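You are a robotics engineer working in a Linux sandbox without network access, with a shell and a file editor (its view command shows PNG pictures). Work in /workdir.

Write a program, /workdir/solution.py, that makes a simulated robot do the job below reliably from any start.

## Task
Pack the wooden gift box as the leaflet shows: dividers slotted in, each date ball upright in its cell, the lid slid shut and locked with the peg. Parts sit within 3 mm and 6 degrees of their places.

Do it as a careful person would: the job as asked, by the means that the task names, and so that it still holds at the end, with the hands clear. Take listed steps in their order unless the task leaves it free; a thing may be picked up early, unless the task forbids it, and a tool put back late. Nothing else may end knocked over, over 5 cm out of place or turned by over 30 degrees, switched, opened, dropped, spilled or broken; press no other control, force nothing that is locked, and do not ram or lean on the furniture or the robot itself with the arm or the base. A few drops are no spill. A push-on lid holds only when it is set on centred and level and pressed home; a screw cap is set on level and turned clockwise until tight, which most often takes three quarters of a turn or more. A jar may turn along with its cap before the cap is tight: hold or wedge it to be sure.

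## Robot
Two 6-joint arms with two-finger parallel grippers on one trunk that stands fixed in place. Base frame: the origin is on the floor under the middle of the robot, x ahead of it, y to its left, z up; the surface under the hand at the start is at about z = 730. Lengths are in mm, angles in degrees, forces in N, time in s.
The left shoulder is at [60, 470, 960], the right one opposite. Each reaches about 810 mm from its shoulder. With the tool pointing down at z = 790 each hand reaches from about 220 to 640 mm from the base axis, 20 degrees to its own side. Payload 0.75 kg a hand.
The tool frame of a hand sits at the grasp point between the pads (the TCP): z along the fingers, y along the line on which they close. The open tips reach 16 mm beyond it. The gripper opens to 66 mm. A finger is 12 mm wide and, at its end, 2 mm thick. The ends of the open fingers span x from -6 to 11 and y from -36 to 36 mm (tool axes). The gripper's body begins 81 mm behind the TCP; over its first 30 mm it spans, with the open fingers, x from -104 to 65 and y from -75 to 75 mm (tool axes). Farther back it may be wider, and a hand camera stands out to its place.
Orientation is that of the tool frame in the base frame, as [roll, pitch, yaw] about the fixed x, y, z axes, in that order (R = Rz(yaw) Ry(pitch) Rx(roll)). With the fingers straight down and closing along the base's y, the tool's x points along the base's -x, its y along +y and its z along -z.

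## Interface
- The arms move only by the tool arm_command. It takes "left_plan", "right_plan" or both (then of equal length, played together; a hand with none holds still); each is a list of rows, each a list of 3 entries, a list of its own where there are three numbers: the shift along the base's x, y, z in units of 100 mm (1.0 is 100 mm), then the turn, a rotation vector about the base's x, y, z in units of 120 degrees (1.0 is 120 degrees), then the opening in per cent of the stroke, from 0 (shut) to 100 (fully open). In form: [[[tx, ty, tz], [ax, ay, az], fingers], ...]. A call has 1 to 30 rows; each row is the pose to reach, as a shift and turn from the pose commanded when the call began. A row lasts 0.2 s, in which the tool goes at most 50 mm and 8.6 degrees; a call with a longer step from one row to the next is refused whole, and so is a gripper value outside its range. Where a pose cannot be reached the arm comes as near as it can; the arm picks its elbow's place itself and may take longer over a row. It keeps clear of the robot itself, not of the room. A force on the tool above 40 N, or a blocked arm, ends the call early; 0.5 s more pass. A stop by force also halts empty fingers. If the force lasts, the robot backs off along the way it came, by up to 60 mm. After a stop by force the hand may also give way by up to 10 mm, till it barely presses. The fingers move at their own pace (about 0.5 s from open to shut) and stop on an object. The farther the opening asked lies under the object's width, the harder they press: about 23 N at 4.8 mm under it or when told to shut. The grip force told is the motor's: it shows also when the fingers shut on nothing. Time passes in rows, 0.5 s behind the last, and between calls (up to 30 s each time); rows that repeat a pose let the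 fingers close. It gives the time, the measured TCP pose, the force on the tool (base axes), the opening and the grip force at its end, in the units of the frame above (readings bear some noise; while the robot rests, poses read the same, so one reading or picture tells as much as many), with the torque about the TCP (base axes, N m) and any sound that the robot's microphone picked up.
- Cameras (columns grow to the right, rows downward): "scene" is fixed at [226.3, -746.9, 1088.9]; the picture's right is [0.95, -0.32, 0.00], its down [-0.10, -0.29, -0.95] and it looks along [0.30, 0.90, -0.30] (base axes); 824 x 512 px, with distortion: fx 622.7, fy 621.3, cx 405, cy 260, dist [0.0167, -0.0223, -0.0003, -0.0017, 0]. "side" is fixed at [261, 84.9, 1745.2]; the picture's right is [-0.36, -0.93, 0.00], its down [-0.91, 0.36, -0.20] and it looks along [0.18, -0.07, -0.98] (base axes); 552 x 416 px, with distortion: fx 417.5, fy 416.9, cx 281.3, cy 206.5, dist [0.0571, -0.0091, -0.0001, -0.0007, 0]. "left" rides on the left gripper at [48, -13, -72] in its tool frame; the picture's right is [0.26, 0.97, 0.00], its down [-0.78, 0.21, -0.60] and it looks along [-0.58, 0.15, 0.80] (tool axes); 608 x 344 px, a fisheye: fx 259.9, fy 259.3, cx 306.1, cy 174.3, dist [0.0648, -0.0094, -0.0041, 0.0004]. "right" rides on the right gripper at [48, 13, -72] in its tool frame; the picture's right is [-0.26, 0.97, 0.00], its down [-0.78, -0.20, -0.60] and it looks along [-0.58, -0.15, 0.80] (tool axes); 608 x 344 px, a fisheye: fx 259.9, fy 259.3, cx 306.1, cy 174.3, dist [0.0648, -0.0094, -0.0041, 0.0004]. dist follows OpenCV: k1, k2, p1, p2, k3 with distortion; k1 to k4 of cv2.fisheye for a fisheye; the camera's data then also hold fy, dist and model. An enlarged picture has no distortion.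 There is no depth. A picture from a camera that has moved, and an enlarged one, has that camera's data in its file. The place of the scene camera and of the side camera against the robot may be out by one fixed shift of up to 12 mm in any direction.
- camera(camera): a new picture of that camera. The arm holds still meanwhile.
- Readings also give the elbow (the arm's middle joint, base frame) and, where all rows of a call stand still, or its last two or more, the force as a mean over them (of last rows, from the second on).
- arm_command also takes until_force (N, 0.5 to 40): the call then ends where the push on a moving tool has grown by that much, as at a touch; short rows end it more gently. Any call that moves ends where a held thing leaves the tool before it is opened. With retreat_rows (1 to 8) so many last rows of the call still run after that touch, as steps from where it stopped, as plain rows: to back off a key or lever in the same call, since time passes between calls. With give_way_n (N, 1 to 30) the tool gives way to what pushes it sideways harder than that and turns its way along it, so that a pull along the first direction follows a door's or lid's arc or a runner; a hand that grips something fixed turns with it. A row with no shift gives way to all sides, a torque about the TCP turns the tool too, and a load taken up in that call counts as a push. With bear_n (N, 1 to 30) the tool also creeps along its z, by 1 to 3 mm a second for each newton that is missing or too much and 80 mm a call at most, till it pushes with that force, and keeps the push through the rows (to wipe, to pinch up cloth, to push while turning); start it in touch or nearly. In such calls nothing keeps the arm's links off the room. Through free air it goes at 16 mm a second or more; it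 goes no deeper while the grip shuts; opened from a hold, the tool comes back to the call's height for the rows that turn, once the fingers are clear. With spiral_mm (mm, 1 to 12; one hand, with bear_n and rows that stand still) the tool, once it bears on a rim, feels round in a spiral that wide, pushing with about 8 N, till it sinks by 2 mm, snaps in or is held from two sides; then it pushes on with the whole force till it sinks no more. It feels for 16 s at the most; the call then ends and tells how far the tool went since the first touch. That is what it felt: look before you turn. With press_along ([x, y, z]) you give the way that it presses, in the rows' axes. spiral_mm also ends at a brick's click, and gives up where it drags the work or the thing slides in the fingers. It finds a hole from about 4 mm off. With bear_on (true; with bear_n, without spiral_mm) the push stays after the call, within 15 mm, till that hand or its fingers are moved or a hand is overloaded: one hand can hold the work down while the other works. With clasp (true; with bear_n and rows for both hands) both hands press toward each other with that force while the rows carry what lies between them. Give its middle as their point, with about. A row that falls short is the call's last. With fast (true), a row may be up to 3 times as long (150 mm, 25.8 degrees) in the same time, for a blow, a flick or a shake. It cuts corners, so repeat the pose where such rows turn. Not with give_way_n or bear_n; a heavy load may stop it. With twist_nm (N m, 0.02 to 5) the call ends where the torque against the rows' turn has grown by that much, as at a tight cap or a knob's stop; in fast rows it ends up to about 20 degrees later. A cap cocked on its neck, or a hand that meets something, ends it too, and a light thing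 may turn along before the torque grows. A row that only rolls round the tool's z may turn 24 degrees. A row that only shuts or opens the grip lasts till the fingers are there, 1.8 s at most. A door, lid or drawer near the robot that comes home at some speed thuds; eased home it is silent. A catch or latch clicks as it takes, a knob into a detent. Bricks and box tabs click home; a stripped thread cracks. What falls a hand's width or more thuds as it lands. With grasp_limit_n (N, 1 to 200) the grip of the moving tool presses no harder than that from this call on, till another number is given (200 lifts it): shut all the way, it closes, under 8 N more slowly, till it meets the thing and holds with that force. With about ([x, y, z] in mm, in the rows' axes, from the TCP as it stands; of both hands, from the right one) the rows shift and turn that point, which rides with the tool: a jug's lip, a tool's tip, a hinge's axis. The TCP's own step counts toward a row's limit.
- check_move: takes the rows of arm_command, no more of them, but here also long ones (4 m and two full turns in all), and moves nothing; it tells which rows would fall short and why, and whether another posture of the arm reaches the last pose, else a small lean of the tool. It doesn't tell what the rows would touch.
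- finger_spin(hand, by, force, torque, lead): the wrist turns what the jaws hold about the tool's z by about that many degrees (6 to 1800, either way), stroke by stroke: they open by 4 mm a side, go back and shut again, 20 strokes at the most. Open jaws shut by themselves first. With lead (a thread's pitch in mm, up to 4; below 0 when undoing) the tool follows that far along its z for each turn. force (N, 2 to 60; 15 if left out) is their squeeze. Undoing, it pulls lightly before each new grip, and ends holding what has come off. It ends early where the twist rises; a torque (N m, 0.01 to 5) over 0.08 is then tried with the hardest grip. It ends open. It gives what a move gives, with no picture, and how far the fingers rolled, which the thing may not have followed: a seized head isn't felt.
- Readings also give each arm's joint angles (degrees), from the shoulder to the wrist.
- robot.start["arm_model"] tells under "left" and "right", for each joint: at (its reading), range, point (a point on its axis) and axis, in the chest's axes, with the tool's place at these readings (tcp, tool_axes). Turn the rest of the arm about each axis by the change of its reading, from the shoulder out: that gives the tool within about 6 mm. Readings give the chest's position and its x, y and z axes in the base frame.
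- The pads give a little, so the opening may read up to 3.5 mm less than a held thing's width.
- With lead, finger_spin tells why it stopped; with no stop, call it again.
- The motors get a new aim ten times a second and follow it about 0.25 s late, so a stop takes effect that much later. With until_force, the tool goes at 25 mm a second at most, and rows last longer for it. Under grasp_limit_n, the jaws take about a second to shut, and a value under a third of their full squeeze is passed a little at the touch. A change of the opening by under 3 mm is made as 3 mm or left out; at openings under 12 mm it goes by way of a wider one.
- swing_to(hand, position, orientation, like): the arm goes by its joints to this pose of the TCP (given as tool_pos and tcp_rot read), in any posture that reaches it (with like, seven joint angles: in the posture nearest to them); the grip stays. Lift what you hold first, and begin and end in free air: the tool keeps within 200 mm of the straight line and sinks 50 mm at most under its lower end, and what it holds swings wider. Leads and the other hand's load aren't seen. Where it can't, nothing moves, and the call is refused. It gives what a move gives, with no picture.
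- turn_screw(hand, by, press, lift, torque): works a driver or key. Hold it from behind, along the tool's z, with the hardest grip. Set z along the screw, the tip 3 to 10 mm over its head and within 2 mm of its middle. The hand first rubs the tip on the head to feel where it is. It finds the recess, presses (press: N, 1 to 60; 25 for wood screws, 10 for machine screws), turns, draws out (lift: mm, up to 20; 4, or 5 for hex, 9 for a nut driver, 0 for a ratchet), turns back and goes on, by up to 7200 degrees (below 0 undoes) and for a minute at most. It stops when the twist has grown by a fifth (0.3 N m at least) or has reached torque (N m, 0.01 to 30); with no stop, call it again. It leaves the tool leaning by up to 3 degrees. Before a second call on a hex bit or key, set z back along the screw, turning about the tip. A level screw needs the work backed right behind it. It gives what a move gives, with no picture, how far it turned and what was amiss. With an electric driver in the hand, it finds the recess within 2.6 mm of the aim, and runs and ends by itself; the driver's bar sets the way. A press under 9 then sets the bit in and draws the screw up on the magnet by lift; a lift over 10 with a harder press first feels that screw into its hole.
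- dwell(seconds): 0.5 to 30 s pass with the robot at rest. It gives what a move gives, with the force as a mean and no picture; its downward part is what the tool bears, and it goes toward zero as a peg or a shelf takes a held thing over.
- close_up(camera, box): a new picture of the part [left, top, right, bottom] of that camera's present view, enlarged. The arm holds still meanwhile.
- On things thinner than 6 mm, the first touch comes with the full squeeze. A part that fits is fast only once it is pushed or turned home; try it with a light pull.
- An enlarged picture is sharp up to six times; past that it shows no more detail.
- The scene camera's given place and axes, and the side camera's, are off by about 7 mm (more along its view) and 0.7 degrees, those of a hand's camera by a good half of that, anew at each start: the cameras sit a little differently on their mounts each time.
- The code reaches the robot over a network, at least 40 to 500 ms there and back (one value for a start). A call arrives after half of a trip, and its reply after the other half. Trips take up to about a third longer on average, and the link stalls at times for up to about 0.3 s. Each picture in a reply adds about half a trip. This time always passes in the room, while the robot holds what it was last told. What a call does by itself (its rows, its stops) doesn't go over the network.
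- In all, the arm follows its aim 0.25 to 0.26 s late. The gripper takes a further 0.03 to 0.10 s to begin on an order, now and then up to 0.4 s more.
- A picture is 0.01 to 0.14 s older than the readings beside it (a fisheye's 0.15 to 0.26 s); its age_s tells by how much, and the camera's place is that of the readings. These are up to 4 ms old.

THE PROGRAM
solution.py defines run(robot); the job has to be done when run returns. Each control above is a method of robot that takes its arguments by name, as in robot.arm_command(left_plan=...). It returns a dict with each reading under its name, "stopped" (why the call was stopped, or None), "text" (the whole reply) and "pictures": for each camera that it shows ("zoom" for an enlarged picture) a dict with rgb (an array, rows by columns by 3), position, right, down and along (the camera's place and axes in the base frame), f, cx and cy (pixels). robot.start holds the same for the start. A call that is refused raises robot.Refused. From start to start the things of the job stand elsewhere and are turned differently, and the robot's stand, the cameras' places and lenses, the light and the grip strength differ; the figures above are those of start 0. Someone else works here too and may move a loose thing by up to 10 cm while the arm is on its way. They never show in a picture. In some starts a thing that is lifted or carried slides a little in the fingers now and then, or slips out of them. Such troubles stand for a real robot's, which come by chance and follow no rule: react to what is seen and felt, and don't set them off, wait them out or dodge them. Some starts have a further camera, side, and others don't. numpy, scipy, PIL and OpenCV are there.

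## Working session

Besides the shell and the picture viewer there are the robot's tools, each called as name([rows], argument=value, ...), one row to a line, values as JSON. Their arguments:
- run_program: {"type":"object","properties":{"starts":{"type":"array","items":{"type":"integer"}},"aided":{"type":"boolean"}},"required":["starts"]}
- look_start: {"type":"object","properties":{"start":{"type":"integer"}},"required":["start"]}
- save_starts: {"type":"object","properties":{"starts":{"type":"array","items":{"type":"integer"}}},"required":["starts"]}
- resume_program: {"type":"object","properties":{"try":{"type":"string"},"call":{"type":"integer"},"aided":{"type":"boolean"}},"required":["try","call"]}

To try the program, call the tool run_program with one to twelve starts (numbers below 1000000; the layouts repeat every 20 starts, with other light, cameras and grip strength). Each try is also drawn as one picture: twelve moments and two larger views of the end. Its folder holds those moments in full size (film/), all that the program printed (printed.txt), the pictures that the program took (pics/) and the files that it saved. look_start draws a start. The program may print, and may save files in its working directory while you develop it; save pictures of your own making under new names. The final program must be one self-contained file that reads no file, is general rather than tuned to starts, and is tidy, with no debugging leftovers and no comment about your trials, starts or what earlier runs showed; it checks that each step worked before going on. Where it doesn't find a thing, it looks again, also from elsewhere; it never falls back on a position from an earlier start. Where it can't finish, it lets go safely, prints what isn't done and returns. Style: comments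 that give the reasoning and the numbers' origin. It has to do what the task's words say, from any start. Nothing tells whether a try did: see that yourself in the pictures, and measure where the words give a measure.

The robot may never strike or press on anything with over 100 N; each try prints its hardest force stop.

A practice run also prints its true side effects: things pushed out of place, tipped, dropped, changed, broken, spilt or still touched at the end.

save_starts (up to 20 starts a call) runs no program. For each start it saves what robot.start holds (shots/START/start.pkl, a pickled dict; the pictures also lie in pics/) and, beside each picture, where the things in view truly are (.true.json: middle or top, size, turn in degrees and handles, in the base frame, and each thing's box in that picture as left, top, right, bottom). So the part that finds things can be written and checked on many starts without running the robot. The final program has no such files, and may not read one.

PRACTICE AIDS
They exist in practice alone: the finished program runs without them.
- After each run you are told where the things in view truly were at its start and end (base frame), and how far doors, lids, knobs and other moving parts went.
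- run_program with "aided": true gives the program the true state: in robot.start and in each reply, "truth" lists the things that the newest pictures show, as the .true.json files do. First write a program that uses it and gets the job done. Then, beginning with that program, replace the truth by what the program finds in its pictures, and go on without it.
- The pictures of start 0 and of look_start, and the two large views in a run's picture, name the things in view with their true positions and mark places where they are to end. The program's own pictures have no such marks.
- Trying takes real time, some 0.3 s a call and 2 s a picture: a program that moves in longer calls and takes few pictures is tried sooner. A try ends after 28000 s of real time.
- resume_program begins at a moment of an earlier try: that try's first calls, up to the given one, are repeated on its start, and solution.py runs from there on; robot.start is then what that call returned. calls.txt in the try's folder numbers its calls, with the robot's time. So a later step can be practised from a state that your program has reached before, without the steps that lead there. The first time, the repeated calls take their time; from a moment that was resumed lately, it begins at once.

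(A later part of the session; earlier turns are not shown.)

```bash
cd /workdir && wc -l src/*.py && cat src/f_job.py
```

```text
   100 src/a_base.py
   338 src/b_view.py
   158 src/c_shapes.py
   274 src/d_arm.py
   178 src/e_find.py
   947 src/f_job.py
    10 src/z_run.py
  2005 total


# ---------------------------------------------------------------- the job

# The leaflet's view from above, as (row from near to far, column from right to left).
CELLS = {COCONUT: [(1, 1), (0, 0), (-1, -1)], PISTACHIO: [(-1, 1), (0, -1), (1, 0)],
         COCOA: [(1, -1), (-1, 0), (0, 1)]}
CELL_SIZE = 2 * SLOT_X, 2 * SLOT_Y
# With the box here the right arm reaches its far left cell, and the left arm all of its slots.
WORK = shift(378, 28, TABLE_Z)
# Where a hand waits: high over its own side of the table, out of the other's way.
PARK = {"left": aim(420, 350, 920, -90), "right": aim(440, -260, 900, 10)}
# The tool's pose in a divider's frame: over its middle, the fingertips 14 mm down its faces.
DIVIDER_GRIP = shift(-3, 0, 26) @ turn(x=180)
# Within these tilts the gripper's body and its camera pass over the balls on the tray.
TILTS = range(-20, 36, 5)
# 4 N hold a ball; from 7 N on it would keep a dent. A grip on its cup's rim reads 31 to 34 mm.
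BALL_SQUEEZE, BALL_WIDTHS = 4, (28, 36)
FULL_SQUEEZE = 200  # lifts the limit


def bearing(arm, pose):
    """The heading from an arm's shoulder to a pose."""
    x, y, _ = pose[:3, 3] - arm.chain.points[1]
    return np.degrees(np.arctan2(y, x))


def divider_pose(long, side):
    """A divider's place in the box: long ones run along y, short ones along x."""
    if long:
        return shift(side * SLOT_X, 0, FLOOR_Z) @ turn(z=90)
    return shift(0, side * SLOT_Y, FLOOR_Z) @ turn(z=180)


def askew(home):
    """The wrist's turn that takes a divider's ends 8 mm off the walls, its side to the right hand."""
    return turn(z=-25 if np.isclose(heading(home), 90) else 25)


def high_end(pose):
    """The height of the higher end of a divider's lower edge."""
    return put(pose, [(-85, 0, 0), (85, 0, 0)])[:, 2].max()


def cell_pose(cell):
    """A ball's place in the box. It sinks into the felt a little."""
    return shift(*np.multiply(cell, CELL_SIZE), FLOOR_Z - 0.7)


def ball_grip(yaw, tilt, roll):
    """The tool's pose in a ball's frame: the pads' last few mm take the cup by its rim."""
    return grasp(0, 0, CUP_RIM + 0.5, yaw, tilt, roll, depth=4)


def lid_pose(out, height, dip):
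    """The lid that far out of the box, its nose that high over the sill and dipped by dip degrees."""
    return shift(0, NOSE_Y + out, SILL_Z + height) @ turn(x=dip) @ shift(0, -NOSE_Y, -SILL_Z)


class Packer:
    """The job's steps, with what they have achieved so far. Each can be begun again after trouble."""

    def __init__(self, robot):
        self.robot = robot
        self.arms = self.left, self.right = Arm(robot, "left"), Arm(robot, "right")
        self.box = None  # its pose
        self.blocks = []  # its model
        self.build(box_blocks())
        self.balls = {}  # cell: (shape, pose in the box)
        self.vacant = []  # places that balls were taken from
        self.calibrated = False
        self.slotted = False  # the present divider stands between the walls
        self.shut = False
        self.pegged = False  # the peg has been let go in the lid's hole

    # -------- shared means

    def build(self, blocks):
        """Add to the box's model what has become a part of it."""
        self.blocks = self.blocks + blocks
        self.box_shape = Shape("box", self.blocks, fewest=45)

    def packed(self):
        return [(shape, self.box @ at) for shape, at in self.balls.values()]

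    def bare_box(self):
        return [(self.box_shape, self.box)]

    def around(self):
        """The box and the balls in it: what may stand before or behind another thing."""
        return self.bare_box() + self.packed()

    def see_box(self, view, off, others=()):
        """Update the box's pose as this camera in this posture sees it; it may be off by off mm.

        It stands on the table, so only the calibration's rest of error lifts or tips it.
        """
        self.box = view.locate(self.box_shape, upright(self.box, TABLE_Z), slack(off, 1.5, 0.5, 0.6 * off),
                               self.packed() + list(others), wider=[3, 3, 1, 1, 1, 3])

    def see_load(self, arm, view, doubt, others=()):
        """The pose of what an arm holds. Twice the doubt off, it has slid in the fingers."""
        pose = view.locate(arm.load, arm.pose @ arm.held, doubt, others)
        if np.abs(gap(inv(arm.held) @ inv(arm.pose) @ pose, np.eye(4)) / doubt).max() > 2:
            arm.held = inv(arm.pose) @ pose
        return pose

    def search(self, arm, what, spots, find):
        """Look from one spot after another till find gives something."""
        arm.asked = STROKE
        for spot in filter(arm.reaches, spots):
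            arm.move(spot)
            found = find()
            if found is not None:
                return found
        raise Trouble(f"no {what} is to be seen")

    def fits(self, arm, tool):
        """Whether the arm reaches a pose outside the box, with its open fingers 3 mm clear of that."""
        points = put(inv(self.box) @ tool, finger_points(52))
        return not (np.abs(points) < (94, 108, RIM_Z + 3)).all(1).any() and arm.reaches(tool)

    def facing(self, arm, place, grip):
        """A round thing may be taken at any yaw: its pose, turned to suit the arm, or None."""
        poses = (shift(*place[:3, 3]) @ turn(z=bearing(arm, place) + aside - heading(grip @ DOWN))
                 for aside in (0, 20, 40, -20, 60))
        return next((pose for pose in poses if self.fits(arm, pose @ grip)), None)

    def take(self, arm, shape, place, grip, doubt, opening, widths, squeeze=FULL_SQUEEZE, others=()):
        """Come down on a thing seen at place and grip it; two looks on the way show if it was moved.

        grip is the tool's pose in the thing's frame, widths the openings that a good grip reads.
        """
        arm.asked = max(opening, 52)  # wide, so that the camera sees between the fingers
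        arm.move(shift(z=45) @ place @ grip)
        place = arm.look(put(place @ grip, TIPS)).locate(shape, place, doubt, others)
        arm.asked = opening
        arm.move(place @ grip, pace=12)
        arm.settle(place @ grip, 0.8, 1)
        now = arm.peer().locate(shape, place, 0.4 * doubt, others)
        if norm(gap(now @ grip, arm.pose)[:3]) > 4:  # under half a pad's width
            raise Trouble(f"the {shape.name} doesn't stand between the fingers")
        arm.grip(0, grasp_limit_n=squeeze)
        if not widths[0] < arm.opening < widths[1]:
            arm.grip(opening)
            raise Trouble(f"the fingers didn't get the {shape.name}")
        arm.load, arm.held, arm.source, arm.slipped = shape, inv(arm.pose) @ now, now, False

    # -------- the box

    def calibrate(self):
        """Find the box, and with it the faults of cameras and joints, from seven sides."""
        left, right = self.arms
        # Here the fingers show against the wood, and a swing makes each arm's command known.
        left.swing(aim(440, 110, 950, 0, -10))
        right.swing(aim(420, -300, 900))
        for arm in self.arms:
            if not arm.calibrate_eye():
                arm.rise(-40)
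                arm.calibrate_eye()
        sightings = []

        def note(arm, fit):
            sightings.append((arm, arm.angles, inv(arm.pose) @ fit.pose, fit.spread))
            self.box = calibrate_joints(self.arms, sightings, self.box)

        def find(arm):
            fit = find_box(arm.look(), self.box_shape)
            return fit if fit.share > 0.7 and fit.count > 200 else None

        def go_round(arm, spots):
            """Views with unlike yaws and tilts tell the joints' offsets from one another."""
            for spot in spots:
                arm.move(shift(*self.box[:3, 3]) @ spot)
                fit = arm.look().fit(self.box_shape, self.box, slack(6, 3, 1, 2))
                if fit.share < 0.7:
                    raise Trouble("the box isn't seen well")
                note(arm, fit)
            arm.move(PARK[arm.side])

        spots = (aim(420, 105, 930, -45), aim(440, 110, 950, 0, -10), aim(470, 170, 930, -90),
                 aim(400, 30, 930, -60))
        fit = self.search(left, "box", spots, partial(find, left))
        self.box = upright(fit.pose, TABLE_Z)
        note(left, fit)
        go_round(left, [aim(-110, 60, 170, -25), aim(-70, 30, 130, -90, 15), aim(-20, 150, 150, -80)])
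        spots = (shift(*self.box[:3, 3]) @ aim(-110, y, 170, 45, 10) for y in (-130, -90, -170))
        note(right, self.search(right, "box", spots, partial(find, right)))
        go_round(right, [aim(-130, -50, 130, 10, 25), aim(-30, -140, 130, 90, 20)])
        self.build(pale_tops(self.blocks))
        self.calibrated = True

    def free_arm(self):
        return self.right if self.left.load else self.left

    def find_box_again(self):
        arm = self.free_arm()

        def find():
            view = arm.look()
            fit = view.fit(self.box_shape, self.box, slack(5, 3, 0.5, 3), self.packed())
            if fit.share < 0.65:
                fit = find_box(view, self.box_shape, self.shut)
            return fit.pose if fit.share > 0.55 and fit.count > 150 else None

        spots = [WORK @ aim(x, arm.sign * y, 180, arm.sign * yaw)
                 for x, y, yaw in ((22, 110, -90), (102, 130, -90), (2, 60, -30))]
        self.box = self.search(arm, "box", spots, find)

    def drag_box(self, goal):
        """Slide the box over the table, held by its near wall (9 mm thick) above the liner."""
        arm = self.free_arm()
        grips = (grasp(-INSIDE_X - 4.5, 0, LINER_Z + 9, -90 * arm.sign, tilt) for tilt in range(5, 36, 5))
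        grip = next((g for g in grips if arm.reaches(self.box @ g) and arm.reaches(goal @ g)), None)
        if grip is None:
            raise Trouble("the box is out of reach")
        arm.asked = 26
        arm.move(self.box @ shift(z=45) @ grip)
        self.see_box(arm.look(), 4)
        arm.move(self.box @ grip, pace=12)
        arm.settle(self.box @ grip, 1.5, 1)
        arm.grip(0, grasp_limit_n=FULL_SQUEEZE)
        if not 3 < arm.opening < 11:
            arm.grip(26)
            raise Trouble("the fingers didn't get the box's wall")
        # The arm trails its command by some mm under the drag.
        beyond = shift(*(5 * unit(goal[:3, 3] - self.box[:3, 3]))) @ goal
        arm.move(beyond @ inv(upright(self.box, TABLE_Z)) @ arm.pose, pace=8, free=False)
        self.box = goal
        arm.grip(26)
        arm.rise(60)
        arm.asked = STROKE
        arm.move(goal @ aim(0, 130 * arm.sign, 160, -90 * arm.sign))
        self.see_box(arm.look(), 5)

    def fetch_box(self):
        for _ in range(3):
            error = gap(self.box, WORK)
            # So much the arms' reach has to spare at the farthest cell and slot.
            if abs(error[0]) < 16 and abs(error[1]) < 11 and abs(error[5]) < 5:
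                return
            self.drag_box(WORK)
        raise Trouble("the box doesn't come to where both arms reach it")

    # -------- dividers

    def grip_divider(self, shape, place):
        """The opening of 22 mm passes between dividers that stand 32 mm apart."""
        arm = self.left
        self.take(arm, shape, place, DIVIDER_GRIP, slack(3, 2, 0.5, 1), 22, (0.8, 5), others=self.around())
        # The shut fingers have brought it into their middle plane.
        slid = gap(DIVIDER_GRIP @ arm.held, np.eye(4))
        arm.held = inv(DIVIDER_GRIP) @ step_pose(slid * (1, 0, 1, 0, 1, 0))

    def take_divider(self, long):
        arm, shape = self.left, divider_shape(long)

        def find():
            under = (*arm.pose[:2, 3], TRAY_Z + DIVIDER_HEIGHT)
            found = find_dividers(arm.look(under), under)
            # A finger may hide an end or the notches, so the kind is told again from right above.
            for fit, _ in sorted(found, key=lambda one: (one[1] != long, -one[0].count)):
                arm.move(upright(fit.pose, TRAY_Z) @ shift(55, 0, 125) @ turn(x=180))
                closer = fit_divider(arm.look(put(fit.pose, (20, 0, DIVIDER_HEIGHT))), fit.pose)
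                if closer and closer[1] == long:
                    return closer[0].pose
            return None

        # Over the left side of the table, tilted back so that the fingers hide less of it.
        spots = aim(370, 330, 910, -90, -10), aim(420, 310, 930, -90, -10), aim(340, 350, 930, -80, -5)
        self.grip_divider(shape, upright(self.search(arm, shape.name, spots, find), TRAY_Z))
        arm.rise(70)

    def see_held_divider(self, home, low=True, slid=1):
        """The held divider's pose in the frame of its place in the box, from both hands' cameras.

        Its own hand's camera looks along it and sees only a stub: that tells the place sideways
        and the heading. The other one sees its side: the place lengthwise, height and pitch.
        slid scales how far it may have slid between the pads.
        """
        arm, helper = self.arms
        view = arm.look(put(arm.pose, (20, -8, 16)))
        own = arm.pose @ arm.held
        if low:
            # From this near too little of the box shows to tell its lean; that stays as last seen.
            self.box = view.locate(self.box_shape, self.box, slack(1.5, 0.2, 0.02, 1), [(arm.load, own)])
        else:
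            self.see_box(view, 3, [(arm.load, own)])
        fit = view.fit(arm.load, own, [0.5, 0.2, 0.7, 0.2, 0.5, 0.15], self.around())
        own = fit.pose if arm.load.shown_by(fit) else own
        view = helper.look(put(self.box, (0, 0, 35)), 240)
        view.hands.append((hand_shape(arm.opening), arm.pose))
        box = view.locate(self.box_shape, upright(self.box), slack(3, 2, 0.5, 0.7), [(arm.load, own)])
        link = self.box @ inv(box)  # the two arms' errors differ; the box is common to both
        doubt = [2, 0.03, 2.5 * slid, 0.1, 1.5 * slid, 0.03]
        now = link @ view.locate(arm.load, inv(link) @ own, doubt, [(self.box_shape, box)])
        arm.held = inv(arm.pose) @ now
        return inv(self.box @ home) @ now

    def lower_divider(self, home):
        """Bring the divider from over the rim to between the walls, 4 mm over its slots.

        It is only 1 mm shorter than the box is wide. So it goes down askew, and only the wrist,
        which moves smoothly, turns it straight.
        """
        arm, low = self.left, DIVIDER_HEIGHT + 4

        def tool(height):
            return self.box @ home @ shift(z=height) @ inv(arm.held) @ askew(home)

        arm.move(tool(64))
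        self.see_held_divider(home, low=False, slid=1.5)
        arm.settle(tool(60), 1.5, 3)
        arm.move(tool(low + 3), pace=10)
        for _ in range(7):
            arm.settle(tool(low), 0.3, 1.6, 2)
            self.see_held_divider(home)
            straight = inv(self.box @ home) @ arm.pose @ inv(askew(home)) @ arm.held
            along, aside, height, _, pitch, _ = np.abs(gap(straight, shift(z=low)))
< truncated lines 329-661 >
... mm are allowed.
            wrong = [cell for cell, (_, at) in self.balls.items()
                     if norm(gap(at, cell_pose(cell))[:2]) > (2.4 if last else 1.8)]
            if not wrong:
                return
            if last:
                raise Trouble("a ball doesn't stay in the middle of its cell")
            for cell in wrong:
                arm, other = self.arms if cell[1] >= 0 else self.arms[::-1]
                other.move(PARK[other.side])
                shape, at = self.balls[cell]
                self.grip_in_cell(arm, shape, cell, at)
                self.set_ball_down(arm, cell)

    # -------- the lid

    def take_lid(self):
        """Take the lid by its bar (14 mm thick), unless it already lies in its grooves."""
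        arm = self.left

        def find():
            # Its pane lies on its rests on the board, in its grooves, between these, or on the table.
            fit = find_lid(arm.look(), (TRAY_Z + 13, TABLE_Z + PANE_TOP, TRAY_Z + 26, TABLE_Z + 10))
            return fit.pose if fit.share > 0.7 and fit.count > 300 else None

        # Over the left side of the table, and nearer to the box.
        spots = [aim(*at, -90) for at in ((510, 370, 910), (400, 290, 930), (450, 360, 930), (560, 400, 920))]
        place = self.search(arm, "lid", spots, find)
        nose = put(inv(self.box) @ place, (0, NOSE_Y, SILL_Z))
        if abs(nose[0]) < 10 and nose[1] < 65 and abs(nose[2] - SILL_Z) < 7 and lean(place) < 5:
            return
        place = place if lean(place) > 3 else upright(place)  # a slighter lean is the fit's error
        self.take(arm, LID, place, grasp(0, BAR_Y, PANE_TOP + 2.5), slack(3, 2, 0.6, 1), 30, (10, 16))
        if nose[1] < 100:  # its nose is caught in the box: draw it out before lifting it
            arm.move(shift(*((100 - nose[1]) * place[:3, 1])) @ arm.pose, pace=8, free=False)
        arm.rise(TABLE_Z + RIM_Z + 15 - put(place, (0, 0, SILL_Z))[2])
        arm.held = inv(arm.pose) @ arm.look().locate(LID, arm.pose @ arm.held, [2, 2, 2, 2, 1, 1])

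    def enter_lid(self):
        """Lay the lid's nose on the sill and slide it 50 mm into its grooves."""
        arm, helper = self.arms
        if not arm.load:
            self.take_lid()
        if not arm.load:
            return
        mine = self.box  # the box's pose by this arm's reckoning, not the helper's
        helper.asked = STROKE
        helper.move(self.box @ aim(0, -10, 130, 90, 25))

        def measure(off):
            """The lid's pose in the box's frame, from the other hand's camera."""
            nonlocal mine
            guess = inv(mine) @ arm.pose @ arm.held
            view = helper.look(put(self.box, (0, BAR_Y, SILL_Z)), 260)
            self.see_box(view, 2, [(LID, self.box @ guess)])
            doubt = off * np.array([1, 1, 1, 0.5, 0.3, 0.3])
            now = inv(self.box) @ view.locate(LID, self.box @ guess, doubt, self.around())
            mine = arm.pose @ arm.held @ inv(now)
            return now

        def steer(out, height, dip, within):
            """Bring the lid to a lid_pose, within so many mm sideways and degrees of heading."""
            want = lid_pose(out, height, dip)
            arm.carry(mine @ want, pace=6, free=height > 2)
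            for _ in range(12):
                now = measure(1.5)
                x, y, z = put(now, (0, NOSE_Y, SILL_Z)) - put(want, (0, NOSE_Y, SILL_Z))
                if abs(x) < within and abs(y) < 3 and z < 2.2 and abs(heading(now)) < within:
                    return
                arm.settle(mine @ want @ inv(arm.held), 0.2, 1.5, 1)
            raise Trouble("the lid doesn't enter its grooves")

        # 199 mm out, the nose is at the sill's outer edge; 184 mm out, at the grooves' mouths.
        arm.carry(mine @ lid_pose(215, 15, 0), pace=20)
        measure(4)
        try:
            # The dipped nose, pressed on the sill, is at the grooves' height whatever the arm's sag.
            for stage in ((194, 7, 1.5, 0.8), (194, -1, 1.5, 0.8), (170, 0, 1, 3), (135, 0.3, 0, 5)):
                steer(*stage)
        except Trouble:
            # Straight up from here the lid would lift the box, so it is drawn out first.
            if arm.load:
                out = (inv(mine) @ arm.pose @ arm.held)[1, 3]
                arm.move(shift(*((215 - out) * upright(mine)[:3, 1])) @ arm.pose, pace=8, free=False)
            raise
        arm.release(30)
        arm.rise(45)

    def see_lid(self, guess):
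        """How far the lid stands out of the box; tried in steps from the guess outward."""
        arm = self.right
        arm.move(self.box @ aim(0, -30, 140, 90, 20))
        view = arm.look(put(self.box, (0, 30, SILL_Z)), 320)
        self.see_box(view, 4, [(LID, self.box @ shift(y=guess))])
        best = Fit(self.box)
        for out in sorted(guess + 14 * np.arange(-12, 13), key=lambda out: abs(out - guess)):
            if -7 < out < 180 and best.share < 0.65:
                prior = self.box @ shift(y=out)
                best = better(best, view.fit(LID, prior, [1, 5, 1, 0.3, 0.3, 0.3], self.around(), 0.65))
        # The two side lines fit at any guess; they are up to 0.45 of all edges.
        if best.share < 0.55:
            raise Trouble("the lid isn't seen in its grooves")
        return (inv(self.box) @ best.pose)[1, 3]

    def shut_lid(self):
        """Push the lid home by its bar while the other hand stands behind the box."""
        arm, helper = self.arms
        arm.asked = helper.asked = STROKE
        # The felt no longer shows under the lid.
        self.blocks = [(*block[:3], ANY if block[3] == FELT else block[3]) for block in self.blocks]
        self.build([])
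        # The outer finger's pad lies on the bar; the roll lifts the inner finger over the pane.
        pusher = grasp(0, BAR_Y + 7, SILL_Z + 1, roll=-8) @ shift(y=-STROKE / 2)
        out = self.see_lid(135)
        # The box slides up to the other hand, and both arms give: so the push goes beyond the end.
        for beyond in (9, 14, 20):
            helper.move(self.box @ aim(0, -125, 110, 90, 10))
            helper.move(self.box @ aim(0, -112, 40, 90, 10), pace=15)
            behind = self.box @ shift(y=out + 15) @ pusher
            arm.move(shift(z=50) @ behind)
            arm.move(behind, pace=15)
            arm.settle(behind, 3, 1.5)
            arm.move(self.box @ shift(y=-beyond) @ pusher, pace=6, free=False)
            arm.move(self.box @ shift(y=8) @ pusher, free=False)
            arm.rise(60)
            arm.move(PARK["left"])
            helper.move(shift(y=-10) @ helper.pose, shift(y=-10, z=90) @ helper.pose)
            out = self.see_lid(0)
            if out < 1.2:  # the peg takes up so much
                break
        else:
            raise Trouble("the lid doesn't shut")
        self.build([(*BAR, WALNUT)] + gold_line(lambda *_: 3.5))
        self.shut = True

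    # -------- the peg

    def peg_grip(self):
        """The hole is 650 mm from the shoulder; this tilt leaves the elbow bent by 45 degrees there."""
        yaw = bearing(self.right, self.box @ HOLE) - heading(self.box)
        return grasp(0, 0, PEG_TOP - 5, yaw, 28, depth=4)

    def grip_peg(self, sunk, place, others):
        """Take the peg, which stands that deep in a hole, by its head (14 mm thick)."""
        arm, grip = self.right, self.peg_grip()
        self.take(arm, peg_shape(sunk), place, grip, slack(3, 1.5, 0.5), 34, (10, 16), others=others)
        arm.load = peg_shape(0)

    def take_peg(self):
        arm, sunk = self.right, 12  # so deep it stands in the tray

        def find():
            found = find_round(arm.look(), peg_shape(sunk), 32, 8, arm.pose[:2, 3], 170, self.around())
            return self.facing(arm, found[0].pose, self.peg_grip()) if found else None

        # Over the right side of the table, low enough for so small a thing.
        spots = aim(370, -300, 890, 10), aim(420, -250, 880, 10), aim(330, -340, 880, 30), aim(450, -160, 880)
        self.grip_peg(sunk, self.search(arm, "peg", spots, find), ())
        arm.rise(70)
        view = arm.look(put(arm.pose @ arm.held, (0, 0, PEG_TOP / 2)), 160)
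        arm.held = inv(arm.pose) @ view.locate(arm.load, arm.pose @ arm.held, slack(1.5, 1.5, 2))

    def look_at_hole(self, peg):
        """A close look, with the peg at that pose; the lid's line brings the box's pose up to date."""
        view = self.right.look(put(self.box @ HOLE, (10, -15, 0)))
        others = self.packed() + [(peg_shape(0), peg)]
        self.box = view.locate(LID, upright(self.box), slack(2, 2, 0.2, 0.5), others)
        return view

    def enter_peg(self):
        """Steer the peg's tip 10 mm into the lid's hole, which has 0.6 mm of play a side."""
        arm = self.right
        if not arm.load:
            self.take_peg()
        arm.carry(upright(self.box) @ HOLE @ shift(z=40))
        arm.settle(upright(self.box) @ HOLE @ shift(z=30) @ inv(arm.held), 2, 3)
        # From 18 mm up the peg doesn't hide the hole yet, a dark disc of 6 mm just under the bar's top.
        arm.carry(upright(self.box) @ HOLE @ shift(z=18), pace=8)
        view = self.look_at_hole(arm.pose @ arm.held)
        bore = Round("peg's hole", [[(-0.9, 3), (-0.8, 3)]], COCOA, WALNUT)
        hole = view.locate(bore, self.box @ HOLE, slack(1.5), [(arm.load, arm.pose @ arm.held)])
        hole = inv(self.box) @ hole

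        def measure():
            """The peg's tip in the hole's frame, and whether it is hidden."""
            view = self.look_at_hole(arm.pose @ arm.held)
            peg = self.see_load(arm, view, slack(0.7, 0.5, 1), self.bare_box())
            return put(inv(self.box @ hole), peg[:3, 3]), tip_hidden(view, peg)

        for _ in range(6):
            arm.carry(self.box @ hole @ shift(z=7), pace=6)
            for _ in range(6):
                tip, _ = measure()
                if norm(tip[:2]) < 0.6 and 2.5 < tip[2] < 9:
                    break
                arm.settle(shift(*(self.box[:3, :3] @ ((0, 0, 6) - tip))) @ arm.pose, 0.2, 3, 1)
            # In the hole's funnel the tip shows till it is 7 mm down, and a push may end short of that.
            for _ in range(2):
                arm.move(shift(z=-10.5 - tip[2]) @ arm.pose, pace=3, free=False)
                tip, hidden = measure()
                if hidden and tip[2] < -4:
                    return
            if not hidden:
                # One camera tells a distance only to some mm. A tip that has missed stands on the
                # bar, which shows how far along the line of sight the measure is off.
                sight = tip - (inv(self.box @ hole) @ arm.pose @ arm.eye)[:3, 3]
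                hole = hole @ shift(*(sight * tip[2] / sight[2]))
            arm.rise(10)
        raise Trouble("the peg doesn't enter the lid's hole")

    def see_peg(self):
        """The pose of the peg that has been let go in the lid's hole, whether home or standing proud."""
        home, head = HOLE @ shift(z=-PEG_NECK), peg_shape(PEG_NECK)
        for aside in (0, 20):
            self.right.move(upright(self.box) @ HOLE @ shift(z=22) @ turn(z=aside) @ self.peg_grip(), pace=15)
            view = self.look_at_hole(self.box @ home)
            fit = better(*(view.fit(head, self.box @ home @ shift(z=proud), slack(1, 3, 1), self.bare_box())
                           for proud in (0, 10)))
            if head.shown_by(fit):
                return fit.pose
        raise Trouble("the peg isn't seen in the lid's hole")

    def lock(self):
        """Let the peg drop through the lid into the box. It jams if the lid is out by a mm."""
        arm = self.right
        if arm.load or not self.pegged:
            self.enter_peg()
        # So the peg first draws the lid home; the joints' friction swallows 2 mm of that.
        for aside in (0, 0, 3, -3):
            if arm.load:
                arm.move(shift(*(self.box[:3, :3] @ (aside, -4, -1))) @ arm.pose, free=False)
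                arm.release(24)
                self.pegged = True
            peg = self.see_peg()
            if (inv(self.box) @ peg)[2, 3] < BAR_TOP - PEG_NECK + 3:
                arm.rise(50)
                return
            self.grip_peg(PEG_NECK, shift(*peg[:3, 3]) @ turn(z=heading(self.box)), self.bare_box())
        raise Trouble("the peg doesn't go home")

    # -------- trouble

    def get_clear(self):
        """Take both hands up and aside; one that no longer holds anything opens first."""
        for arm in self.arms:
            if not arm.load and arm.asked < arm.opening + 4:
                arm.grip(min(arm.opening + 8, STROKE))
            # A swing may sink by 50 mm, and what a hand holds has to pass over the box.
            if arm.pose[2, 3] < TABLE_Z + 130:
                arm.rise(TABLE_Z + 135 - arm.pose[2, 3])
        for arm in self.arms:
            arm.swing(PARK[arm.side])

    def let_go(self):
        """Give up safely: what a hand still holds goes back to where it was taken."""
        self.get_clear()
        for arm in self.arms:
            if arm.load:
                arm.carry(shift(z=60) @ arm.source)
                arm.carry(shift(z=1) @ arm.source, pace=8, free=False)
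                arm.release(arm.opening + 12)
        self.get_clear()

    def recover(self):
        """After trouble: get clear, find the box again, and fetch it if it has moved."""
        self.get_clear()
        if self.calibrated:
            self.find_box_again()
            if not self.shut:
                self.fetch_box()
            self.get_clear()

    def attempt(self, what, *actions):
        """Whether the actions went through. A fit to a bad picture may also fail numerically."""
        try:
            for action in actions:
                action()
        except (Trouble, self.robot.Refused, ValueError, cv2.error) as trouble:
            print(f"Trouble with {what}: {trouble}.")
            return False
        return True

    def persist(self, what, step):
        """Do a step, with up to four more attempts after trouble."""
        return self.attempt(what, step) or any(self.attempt(what, self.recover, step) for _ in range(4))

    def steps(self):
        """The leaflet's steps in its order, after fetching the box."""
        steps = [("finding the box", self.calibrate), ("fetching the box", self.fetch_box)]
        for long, side in ((True, 1), (True, -1), (False, -1), (False, 1)):
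            steps.append((f"a {divider_shape(long).name}", partial(self.add_divider, long, side)))
        steps.append(("making room", partial(self.left.move, PARK["left"])))
        for flavour, cells in CELLS.items():
            steps += [(f"a {NAMES[flavour]}", partial(self.add_ball, flavour, cell)) for cell in cells]
        return steps + [("checking the balls", self.check_balls), ("entering the lid", self.enter_lid),
                        ("shutting the lid", self.shut_lid), ("the peg", self.lock)]
```

```bash
cd /workdir && cat src/a_base.py src/d_arm.py src/z_run.py
```

```text
"""Pack the gift box as its leaflet shows: dividers, date balls, lid and peg.

The parts fit more finely than the arms move: a divider has 0.5 mm of play, while the joint readings
put a fingertip some mm and degrees off. So nothing is placed by the readings alone. The edges of a
model of each thing are fitted to the hand cameras' pictures, the held part and the box in the same
picture, and the arm is steered by the difference.

The box is first drawn to where both arms reach all of it. The left arm then slots in the dividers
and the lid, the right arm sets the balls and the peg, and the idle hand lends its camera. Every
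step ends with a look that checks it. Trouble of any kind ends a step: the hands get clear, the box
is found anew, and the step goes on from what is then seen and held.

Lengths are in mm and angles in degrees. Poses are 4 x 4 matrices, in the base frame unless another
is named. The things' sizes and colours are measured in enlarged hand camera pictures.
"""
import itertools
from functools import partial

import cv2
import numpy as np
from scipy.ndimage import gaussian_filter1d
from scipy.optimize import least_squares
from scipy.spatial.transform import Rotation

inv = np.linalg.inv
norm = np.linalg.norm


class Trouble(Exception):
    """A step can't go on as planned."""


# ---------------------------------------------------------------- poses

def shift(x=0.0, y=0.0, z=0.0):
    pose = np.eye(4)
    pose[:3, 3] = x, y, z
    return pose


def turn(x=0.0, y=0.0, z=0.0):
    """The pose that turns by the rotation vector (x, y, z)."""
    pose = np.eye(4)
    pose[:3, :3] = cv2.Rodrigues(np.radians([x, y, z]))[0]
    return pose


def step_pose(six):
    """The pose of a shift and a rotation vector."""
    return shift(*six[:3]) @ turn(*six[3:])


def rotvec(pose):
    return Rotation.from_matrix(pose[:3, :3]).as_rotvec(degrees=True)


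def gap(goal, now):
    """Shift and turn, in the axes of the frame that both are given in, that take now to goal."""
    return np.r_[goal[:3, 3] - now[:3, 3], rotvec(goal[:3, :3] @ now[:3, :3].T)]


def moved(pose, six):
    """The inverse of gap: pose shifted, and turned about its own origin, in its parent's axes."""
    new = turn(*six[3:]) @ pose
    new[:3, 3] = pose[:3, 3] + six[:3]
    return new


def line(start, goal, pace, turning):
    """Poses along the straight way to goal, at most pace mm and turning degrees apart."""
    six = gap(goal, start)
    count = int(np.ceil(max(1, norm(six[:3]) / pace, norm(six[3:]) / turning)))
    return [moved(start, six * k / count) for k in range(1, count + 1)]


def put(pose, points):
    """Points that are given in a pose's frame, in its parent's."""
    return np.asarray(points, float) @ pose[:3, :3].T + pose[:3, 3]


def heading(pose):
    return np.degrees(np.arctan2(pose[1, 0], pose[0, 0]))


def lean(pose):
    return np.degrees(np.arccos(np.clip(pose[2, 2], -1, 1)))


def upright(pose, z=None):
    """The level pose with the same place and heading, at height z if that is given."""
    return shift(pose[0, 3], pose[1, 3], pose[2, 3] if z is None else z) @ turn(z=heading(pose))


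def slack(side, height=0.1, tip=0.1, spin=0.1):
    """How far an expected pose may be off: standard errors along and about its own three axes."""
    return np.array([side, side, height, tip, tip, spin])


def unit(vectors):
    return vectors / np.maximum(norm(vectors, axis=-1, keepdims=True), 1e-9)


# ---------------------------------------------------------------- the arms

DOWN = turn(y=180)  # the tool with its fingers straight down, closing along y
STROKE = 66.0
TIPS = np.array([4.0, 0.0, 16.0])  # the point midway between the fingertips, in the tool's frame
JOINTS = [0, 1, 3, 4, 5, 6]  # the third of the seven readings belongs to no joint


def aim(x, y, z, yaw=0.0, tilt=0.0, roll=0.0):
    """A tool pose: the camera looks along yaw, and tilt swings the fingertips that way."""
    return shift(x, y, z) @ turn(z=yaw) @ turn(y=-tilt) @ turn(x=roll) @ DOWN


def grasp(x, y, z, yaw=0.0, tilt=0.0, roll=0.0, depth=0.0):
    """As aim, but x, y, z is to lie between the pads, depth mm behind the fingertips."""
    return aim(x, y, z, yaw, tilt, roll) @ shift(z=depth) @ shift(*-TIPS)


class Chain:
    """An arm's kinematics, from the model that the robot gives."""

    def __init__(self, start, side):
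        model = start["arm_model"][side]
        chest = shift(*start["chest position"])
        self.rest = np.array(model["at"])[JOINTS]
        self.range = np.array(model["range"])[JOINTS]
        self.points = put(chest, model["point"])[JOINTS]
        self.axes = unit(np.array(model["axis"])[JOINTS])
        self.tool = chest @ shift(*model["tcp"])
        self.tool[:3, :3] = Rotation.from_matrix(np.array(model["tool_axes"]).T).as_matrix()

    def forward(self, angles):
        """The tool's pose and its Jacobian (mm and degrees for each degree of a joint)."""
        pose, axes, points = np.eye(4), [], []
        for axis, point, angle in zip(self.axes, self.points, angles - self.rest):
            axes.append(pose[:3, :3] @ axis)
            points.append(put(pose, point))
            pose = pose @ shift(*point) @ turn(*(axis * angle)) @ shift(*-point)
        pose = pose @ self.tool
        return pose, np.c_[np.radians(np.cross(axes, pose[:3, 3] - np.array(points))), axes].T

    def inverse(self, goal, angles):
        """Joint angles for the pose, by damped Newton steps from a guess; None if out of reach."""
        angles = np.array(angles, float)
        for _ in range(40):
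            pose, jacobian = self.forward(angles)
            error = gap(goal, pose)
            if np.abs(error).max() < 1e-3:
                return angles
            change = np.linalg.solve(jacobian.T @ jacobian + 1e-4 * np.eye(6), jacobian.T @ error)
            angles += change * min(1, 12 / np.abs(change).max())
        return None


class Arm:
    """One arm, steered joint by joint.

    Two faults of the joints are made up for. Their readings are off by some degrees: offset, found
    from pictures of the box. And each stops short of its command by a lag that depends on the way
    it came: bias and play, learnt from every free move.
    """

    def __init__(self, robot, side):
        self.robot, self.side = robot, side
        self.sign = 1 if side == "left" else -1
        self.chain = Chain(robot.start, side)
        self.offset = np.zeros(6)
        # First guesses, from the lag of moving each joint to and fro: half its dead band, and
        # that band's middle, which is off where the arm's weight makes shoulder and elbow sag.
        self.play = np.array([0.11, 0.8, 0.35, 0.2, 0.15, 0.15])
        self.bias = np.array([0, -1.1, -0.45, 0, 0, 0])
        self.asked = STROKE  # the opening that goes with every row
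        self.load = self.held = self.source = None  # what it holds, its pose in the hand, whence
        self.slipped = False
        self.read(robot.start)
        self.command = self.pose
        self.whole = View(robot.start["pictures"][side])
        self.eye = inv(self.pose) @ self.whole.pose  # the camera's pose on the hand

    @property
    def pose(self):
        """The tool's true pose, as far as the offsets are known."""
        return self.chain.forward(self.angles + self.offset)[0]

    def read(self, reply):
        self.reply = reply
        told = shift(*reply[self.side + "_tool_pos"])
        told[:3, :3] = Rotation.from_euler("xyz", reply[self.side + "_tcp_rot"], degrees=True).as_matrix()
        # The pose is told more finely than the joint angles are.
        coarse = np.array(reply[self.side + "_joint angles"])[JOINTS]
        fine = self.chain.inverse(told, coarse)
        self.angles = coarse if fine is None else fine
        self.opening = reply[self.side + "_opening"]

    def solve(self, goal, guess=None):
        """Joint readings that put the tool at goal; None if that leaves no room for the lag."""
        guess = self.angles if guess is None else guess
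        angles = self.chain.inverse(goal, guess + self.offset)
        if angles is None:
            return None
        angles = angles - self.offset
        low, high = self.chain.range.T
        within = (angles > low + 3).all() and (angles < high - 2).all()
        # A nearly straight elbow (under 15 degrees) answers small moves with large swings.
        return angles if within and angles[2] > 15 else None

    def reaches(self, goal):
        """Whether the arm gets there with 12 mm to spare, both farther out and nearer in."""
        spare = 12 * unit(goal[:3, 3] - self.chain.points[1])
        # The wrist, 200 mm behind the tool, never gets 600 mm from the shoulder: a quick first test.
        if norm(put(goal, (0, 0, -200)) - self.chain.points[1]) > 600:
            return False
        # A nearly straight wrist (under 20 degrees) has to spin the forearm for small moves.
        postures = (self.solve(shift(*by) @ goal) for by in (spare, -spare))
        return all(angles is not None and angles[4] > 20 for angles in postures)

    def swing(self, goal):
        """Go to a pose given outright, in the start's posture; after that the command is known."""
        angles = Rotation.from_matrix(goal[:3, :3]).as_euler("xyz", degrees=True)
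        posture = self.robot.start[self.side + "_joint angles"]
        self.read(self.robot.swing_to(hand=self.side, position=goal[:3, 3].tolist(),
                                      orientation=angles.tolist(), like=posture))
        self.command = goal

    def send(self, poses, **options):
        """Command the poses, one a row; steps near a row's limit (50 mm, 8.6 degrees) are split."""
        poses = [part for step in zip([self.command] + poses, poses) for part in line(*step, 45, 8)]
        for first in range(0, len(poses), 30):
            batch = poses[first:first + 30]
            gaps = [gap(pose, self.command) for pose in batch]
            rows = [[(g[:3] / 100).tolist(), (g[3:] / 120).tolist(), 100 * self.asked / STROKE]
                    for g in gaps]
            self.read(self.robot.arm_command(**{self.side + "_plan": rows}, **options))
            self.command = batch[-1]
            # A row that falls short ends the call as well, but only the reply's text tells so.
            why = self.reply["stopped"] or ("out of reach" if "out of reach" in self.reply["text"] else "")
            # The thinnest load, a divider, reads 1.7 mm or more.
            if self.load and (self.opening < 0.8 or "left the tool" in why):
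                why, self.load, self.slipped = f"the {self.load.name} has slipped out", None, True
            if why:
                # Good enough to get clear by; the next swing makes the command known again.
                self.command = self.chain.forward(self.angles + self.bias)[0]
                raise Trouble(f"the {self.side} arm was stopped: {why}")

    def follow(self, path, free=True):
        """Run through rows of joint angles, each joint's command led by its lag.

        free says that the tool touches nothing, so that what it misses by is the joints' doing.
        """
        rows, lead, last = [], np.zeros(6), self.angles
        for angles in path:
            # Moves under a quarter of an encoder step (0.09 degrees) aren't worth setting off.
            moving = np.abs(angles - last) > 0.02
            lead = np.where(moving, np.sign(angles - last), lead)
            last = np.where(moving, angles, last)
            rows.append(angles + self.bias + lead * self.play)
        # Once the arm has caught up, the command goes back to mid-band, where it doesn't creep.
        before, pulled = self.angles, rows[-1]
        rows += [pulled, pulled, path[-1] + self.bias]
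        self.send([self.chain.forward(row)[0] for row in rows])
        if free:
            # A joint that ran shows its lag; one that stuck only shows that its lag is larger.
            miss = pulled - self.angles - self.bias - lead * self.play
            ran = lead * (self.angles - before) > 0.1
            miss = np.clip(miss * (ran | (miss * lead > 0)) * np.abs(lead), -0.6, 0.6)
            # Friction varies from move to move, so only a part of each miss is learnt.
            self.bias += 0.45 * miss
            self.play = np.clip(self.play + 0.15 * miss * lead, 0.08, 1.5)

    def move(self, *goals, pace=30.0, free=True):
        """Go along straight lines through the goals, pace mm or 5 degrees a row at most."""
        path = [self.angles]
        for start, goal in zip((self.pose,) + goals, goals):
            for pose in line(start, goal, pace, 5):
                angles = self.solve(pose, path[-1])
                if angles is None:
                    raise Trouble(f"the {self.side} arm doesn't reach {goal[:3, 3].round()}")
                # No joint may turn much faster than the tool, or the row would fall short.
                rows = 1 + int(np.abs(angles - path[-1]).max() / 8)
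                path += list(np.linspace(path[-1], angles, rows + 1)[1:])
        self.follow(path[1:], free)

    def settle(self, goal, within=0.5, height=1.0, tries=5):
        """Trim the pose till it is that near to goal, sideways and in height.

        Shoulder and elbow move in jerks of about 1 mm. While the height is right they stay put
        and the wrist trims the place, at the cost of a few tenths of a degree of lean.
        """
        for _ in range(tries):
            pose, jacobian = self.chain.forward(self.angles + self.offset)
            error = gap(goal, pose)
            # Half a degree of heading shifts the end of a divider or lid by most of a mm.
            if norm(error[:2]) < within and abs(error[2]) < height and abs(error[5]) < 0.5 * within:
                return
            weights = np.array([1, 1, 0.3, 0.5, 0.5, 2])
            joints = [0, 3, 4, 5]
            trim = np.zeros(6)
            trim[joints] = np.linalg.lstsq(jacobian[:, joints] * weights[:, None], error * weights, None)[0]
            left = error - jacobian @ trim
            if abs(left[2]) < height and norm(left[3:]) < 0.8 and norm(trim) < 3:
                self.follow([self.angles + trim])
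            else:
                self.move(goal)

    def grip(self, opening, **options):
        """Open or shut the fingers; three rows are as long as their whole stroke takes."""
        self.asked = opening
        self.send([self.command] * 3, **options)

    def release(self, opening):
        self.load = None
        self.grip(opening)

    def carry(self, *goals, **options):
        """Move so that the load, not the tool, goes through the goals."""
        self.move(*(goal @ inv(self.held) for goal in goals), **options)

    def rise(self, by):
        self.move(shift(z=by) @ self.pose, pace=15)

    def look(self, at=None, size=344):
        """A picture from the hand camera, or size pixels square of it round a point, enlarged."""
        camera = self.pose @ self.eye
        if at is None:
            view = View(self.robot.camera(camera=self.side)["pictures"][self.side])
        else:
            corner = np.clip(self.whole.pixels(put(inv(camera), at)) - size / 2, 0,
                             (self.whole.width - size, self.whole.height - size)).astype(int)
            part = corner.tolist() + (corner + size).tolist()
            view = View(self.robot.close_up(camera=self.side, box=part)["pictures"]["zoom"])
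        view.pose = camera
        view.hands = [(hand_shape(self.opening), self.pose)]
        return view

    def peer(self, size=344):
        """An enlarged picture of what is between the fingers and round them."""
        return self.look(put(self.pose, TIPS), size)

    def calibrate_eye(self):
        """Find the camera's true place on the hand from the outline of the open fingers."""
        view = self.look(put(self.pose, (0, 0, 12)), 240)  # the part that holds both tips
        view.blind[:] = 0
        # A hand camera sits about 4 mm and 0.4 degrees off its given place.
        fit = view.fit(FingerOutline(self.opening), self.pose, slack(3, 4, 0.3, 0.3))
        if fit.share > 0.65:
            self.eye = inv(fit.pose) @ view.pose
        return fit.share > 0.65


def calibrate_joints(arms, sightings, place):
    """Set the joint offsets under which all sightings show one thing standing level on the table.

    A sighting holds the arm, its joint readings, and the fitted pose in the tool's frame with its
    standard errors. place is a guess of the thing's pose; the better one is returned.
    """
    def misfit(values):
        thing = place @ shift(*values[:2]) @ turn(z=values[2])
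        offsets = values[3:].reshape(-1, 6)
        # The offsets are known to turn the tool by some degrees yet shift it only by some mm, so
        # they sit mostly in the wrist. The joints' play adds 0.7 mm and 0.2 degrees to a sighting.
        rows = [(offsets / [1.5, 1, 1, 4, 4, 4]).ravel()]
        for arm, angles, seen, spread in sightings:
            tool = arm.chain.forward(angles + offsets[arms.index(arm)])[0]
            rows.append(gap(tool @ seen, thing) / (spread + slack(0.7, 0.7, 0.2, 0.2)))
            rows.append(gap(tool, arm.chain.forward(angles)[0])[:3] / 30)
        return np.concatenate(rows)

    first = np.concatenate([np.zeros(3)] + [arm.offset for arm in arms])
    values = least_squares(misfit, first, loss="soft_l1", ftol=1e-3).x
    for arm, offset in zip(arms, values[3:].reshape(-1, 6)):
        arm.offset = offset
    return place @ shift(*values[:2]) @ turn(z=values[2])


def run(robot):
    packer = Packer(robot)
    steps = packer.steps()
    while steps and packer.persist(*steps[0]):
        steps.pop(0)
    if steps:
        packer.attempt("letting go", packer.let_go)
        print("Not done:", ", ".join(what for what, _ in steps))
```

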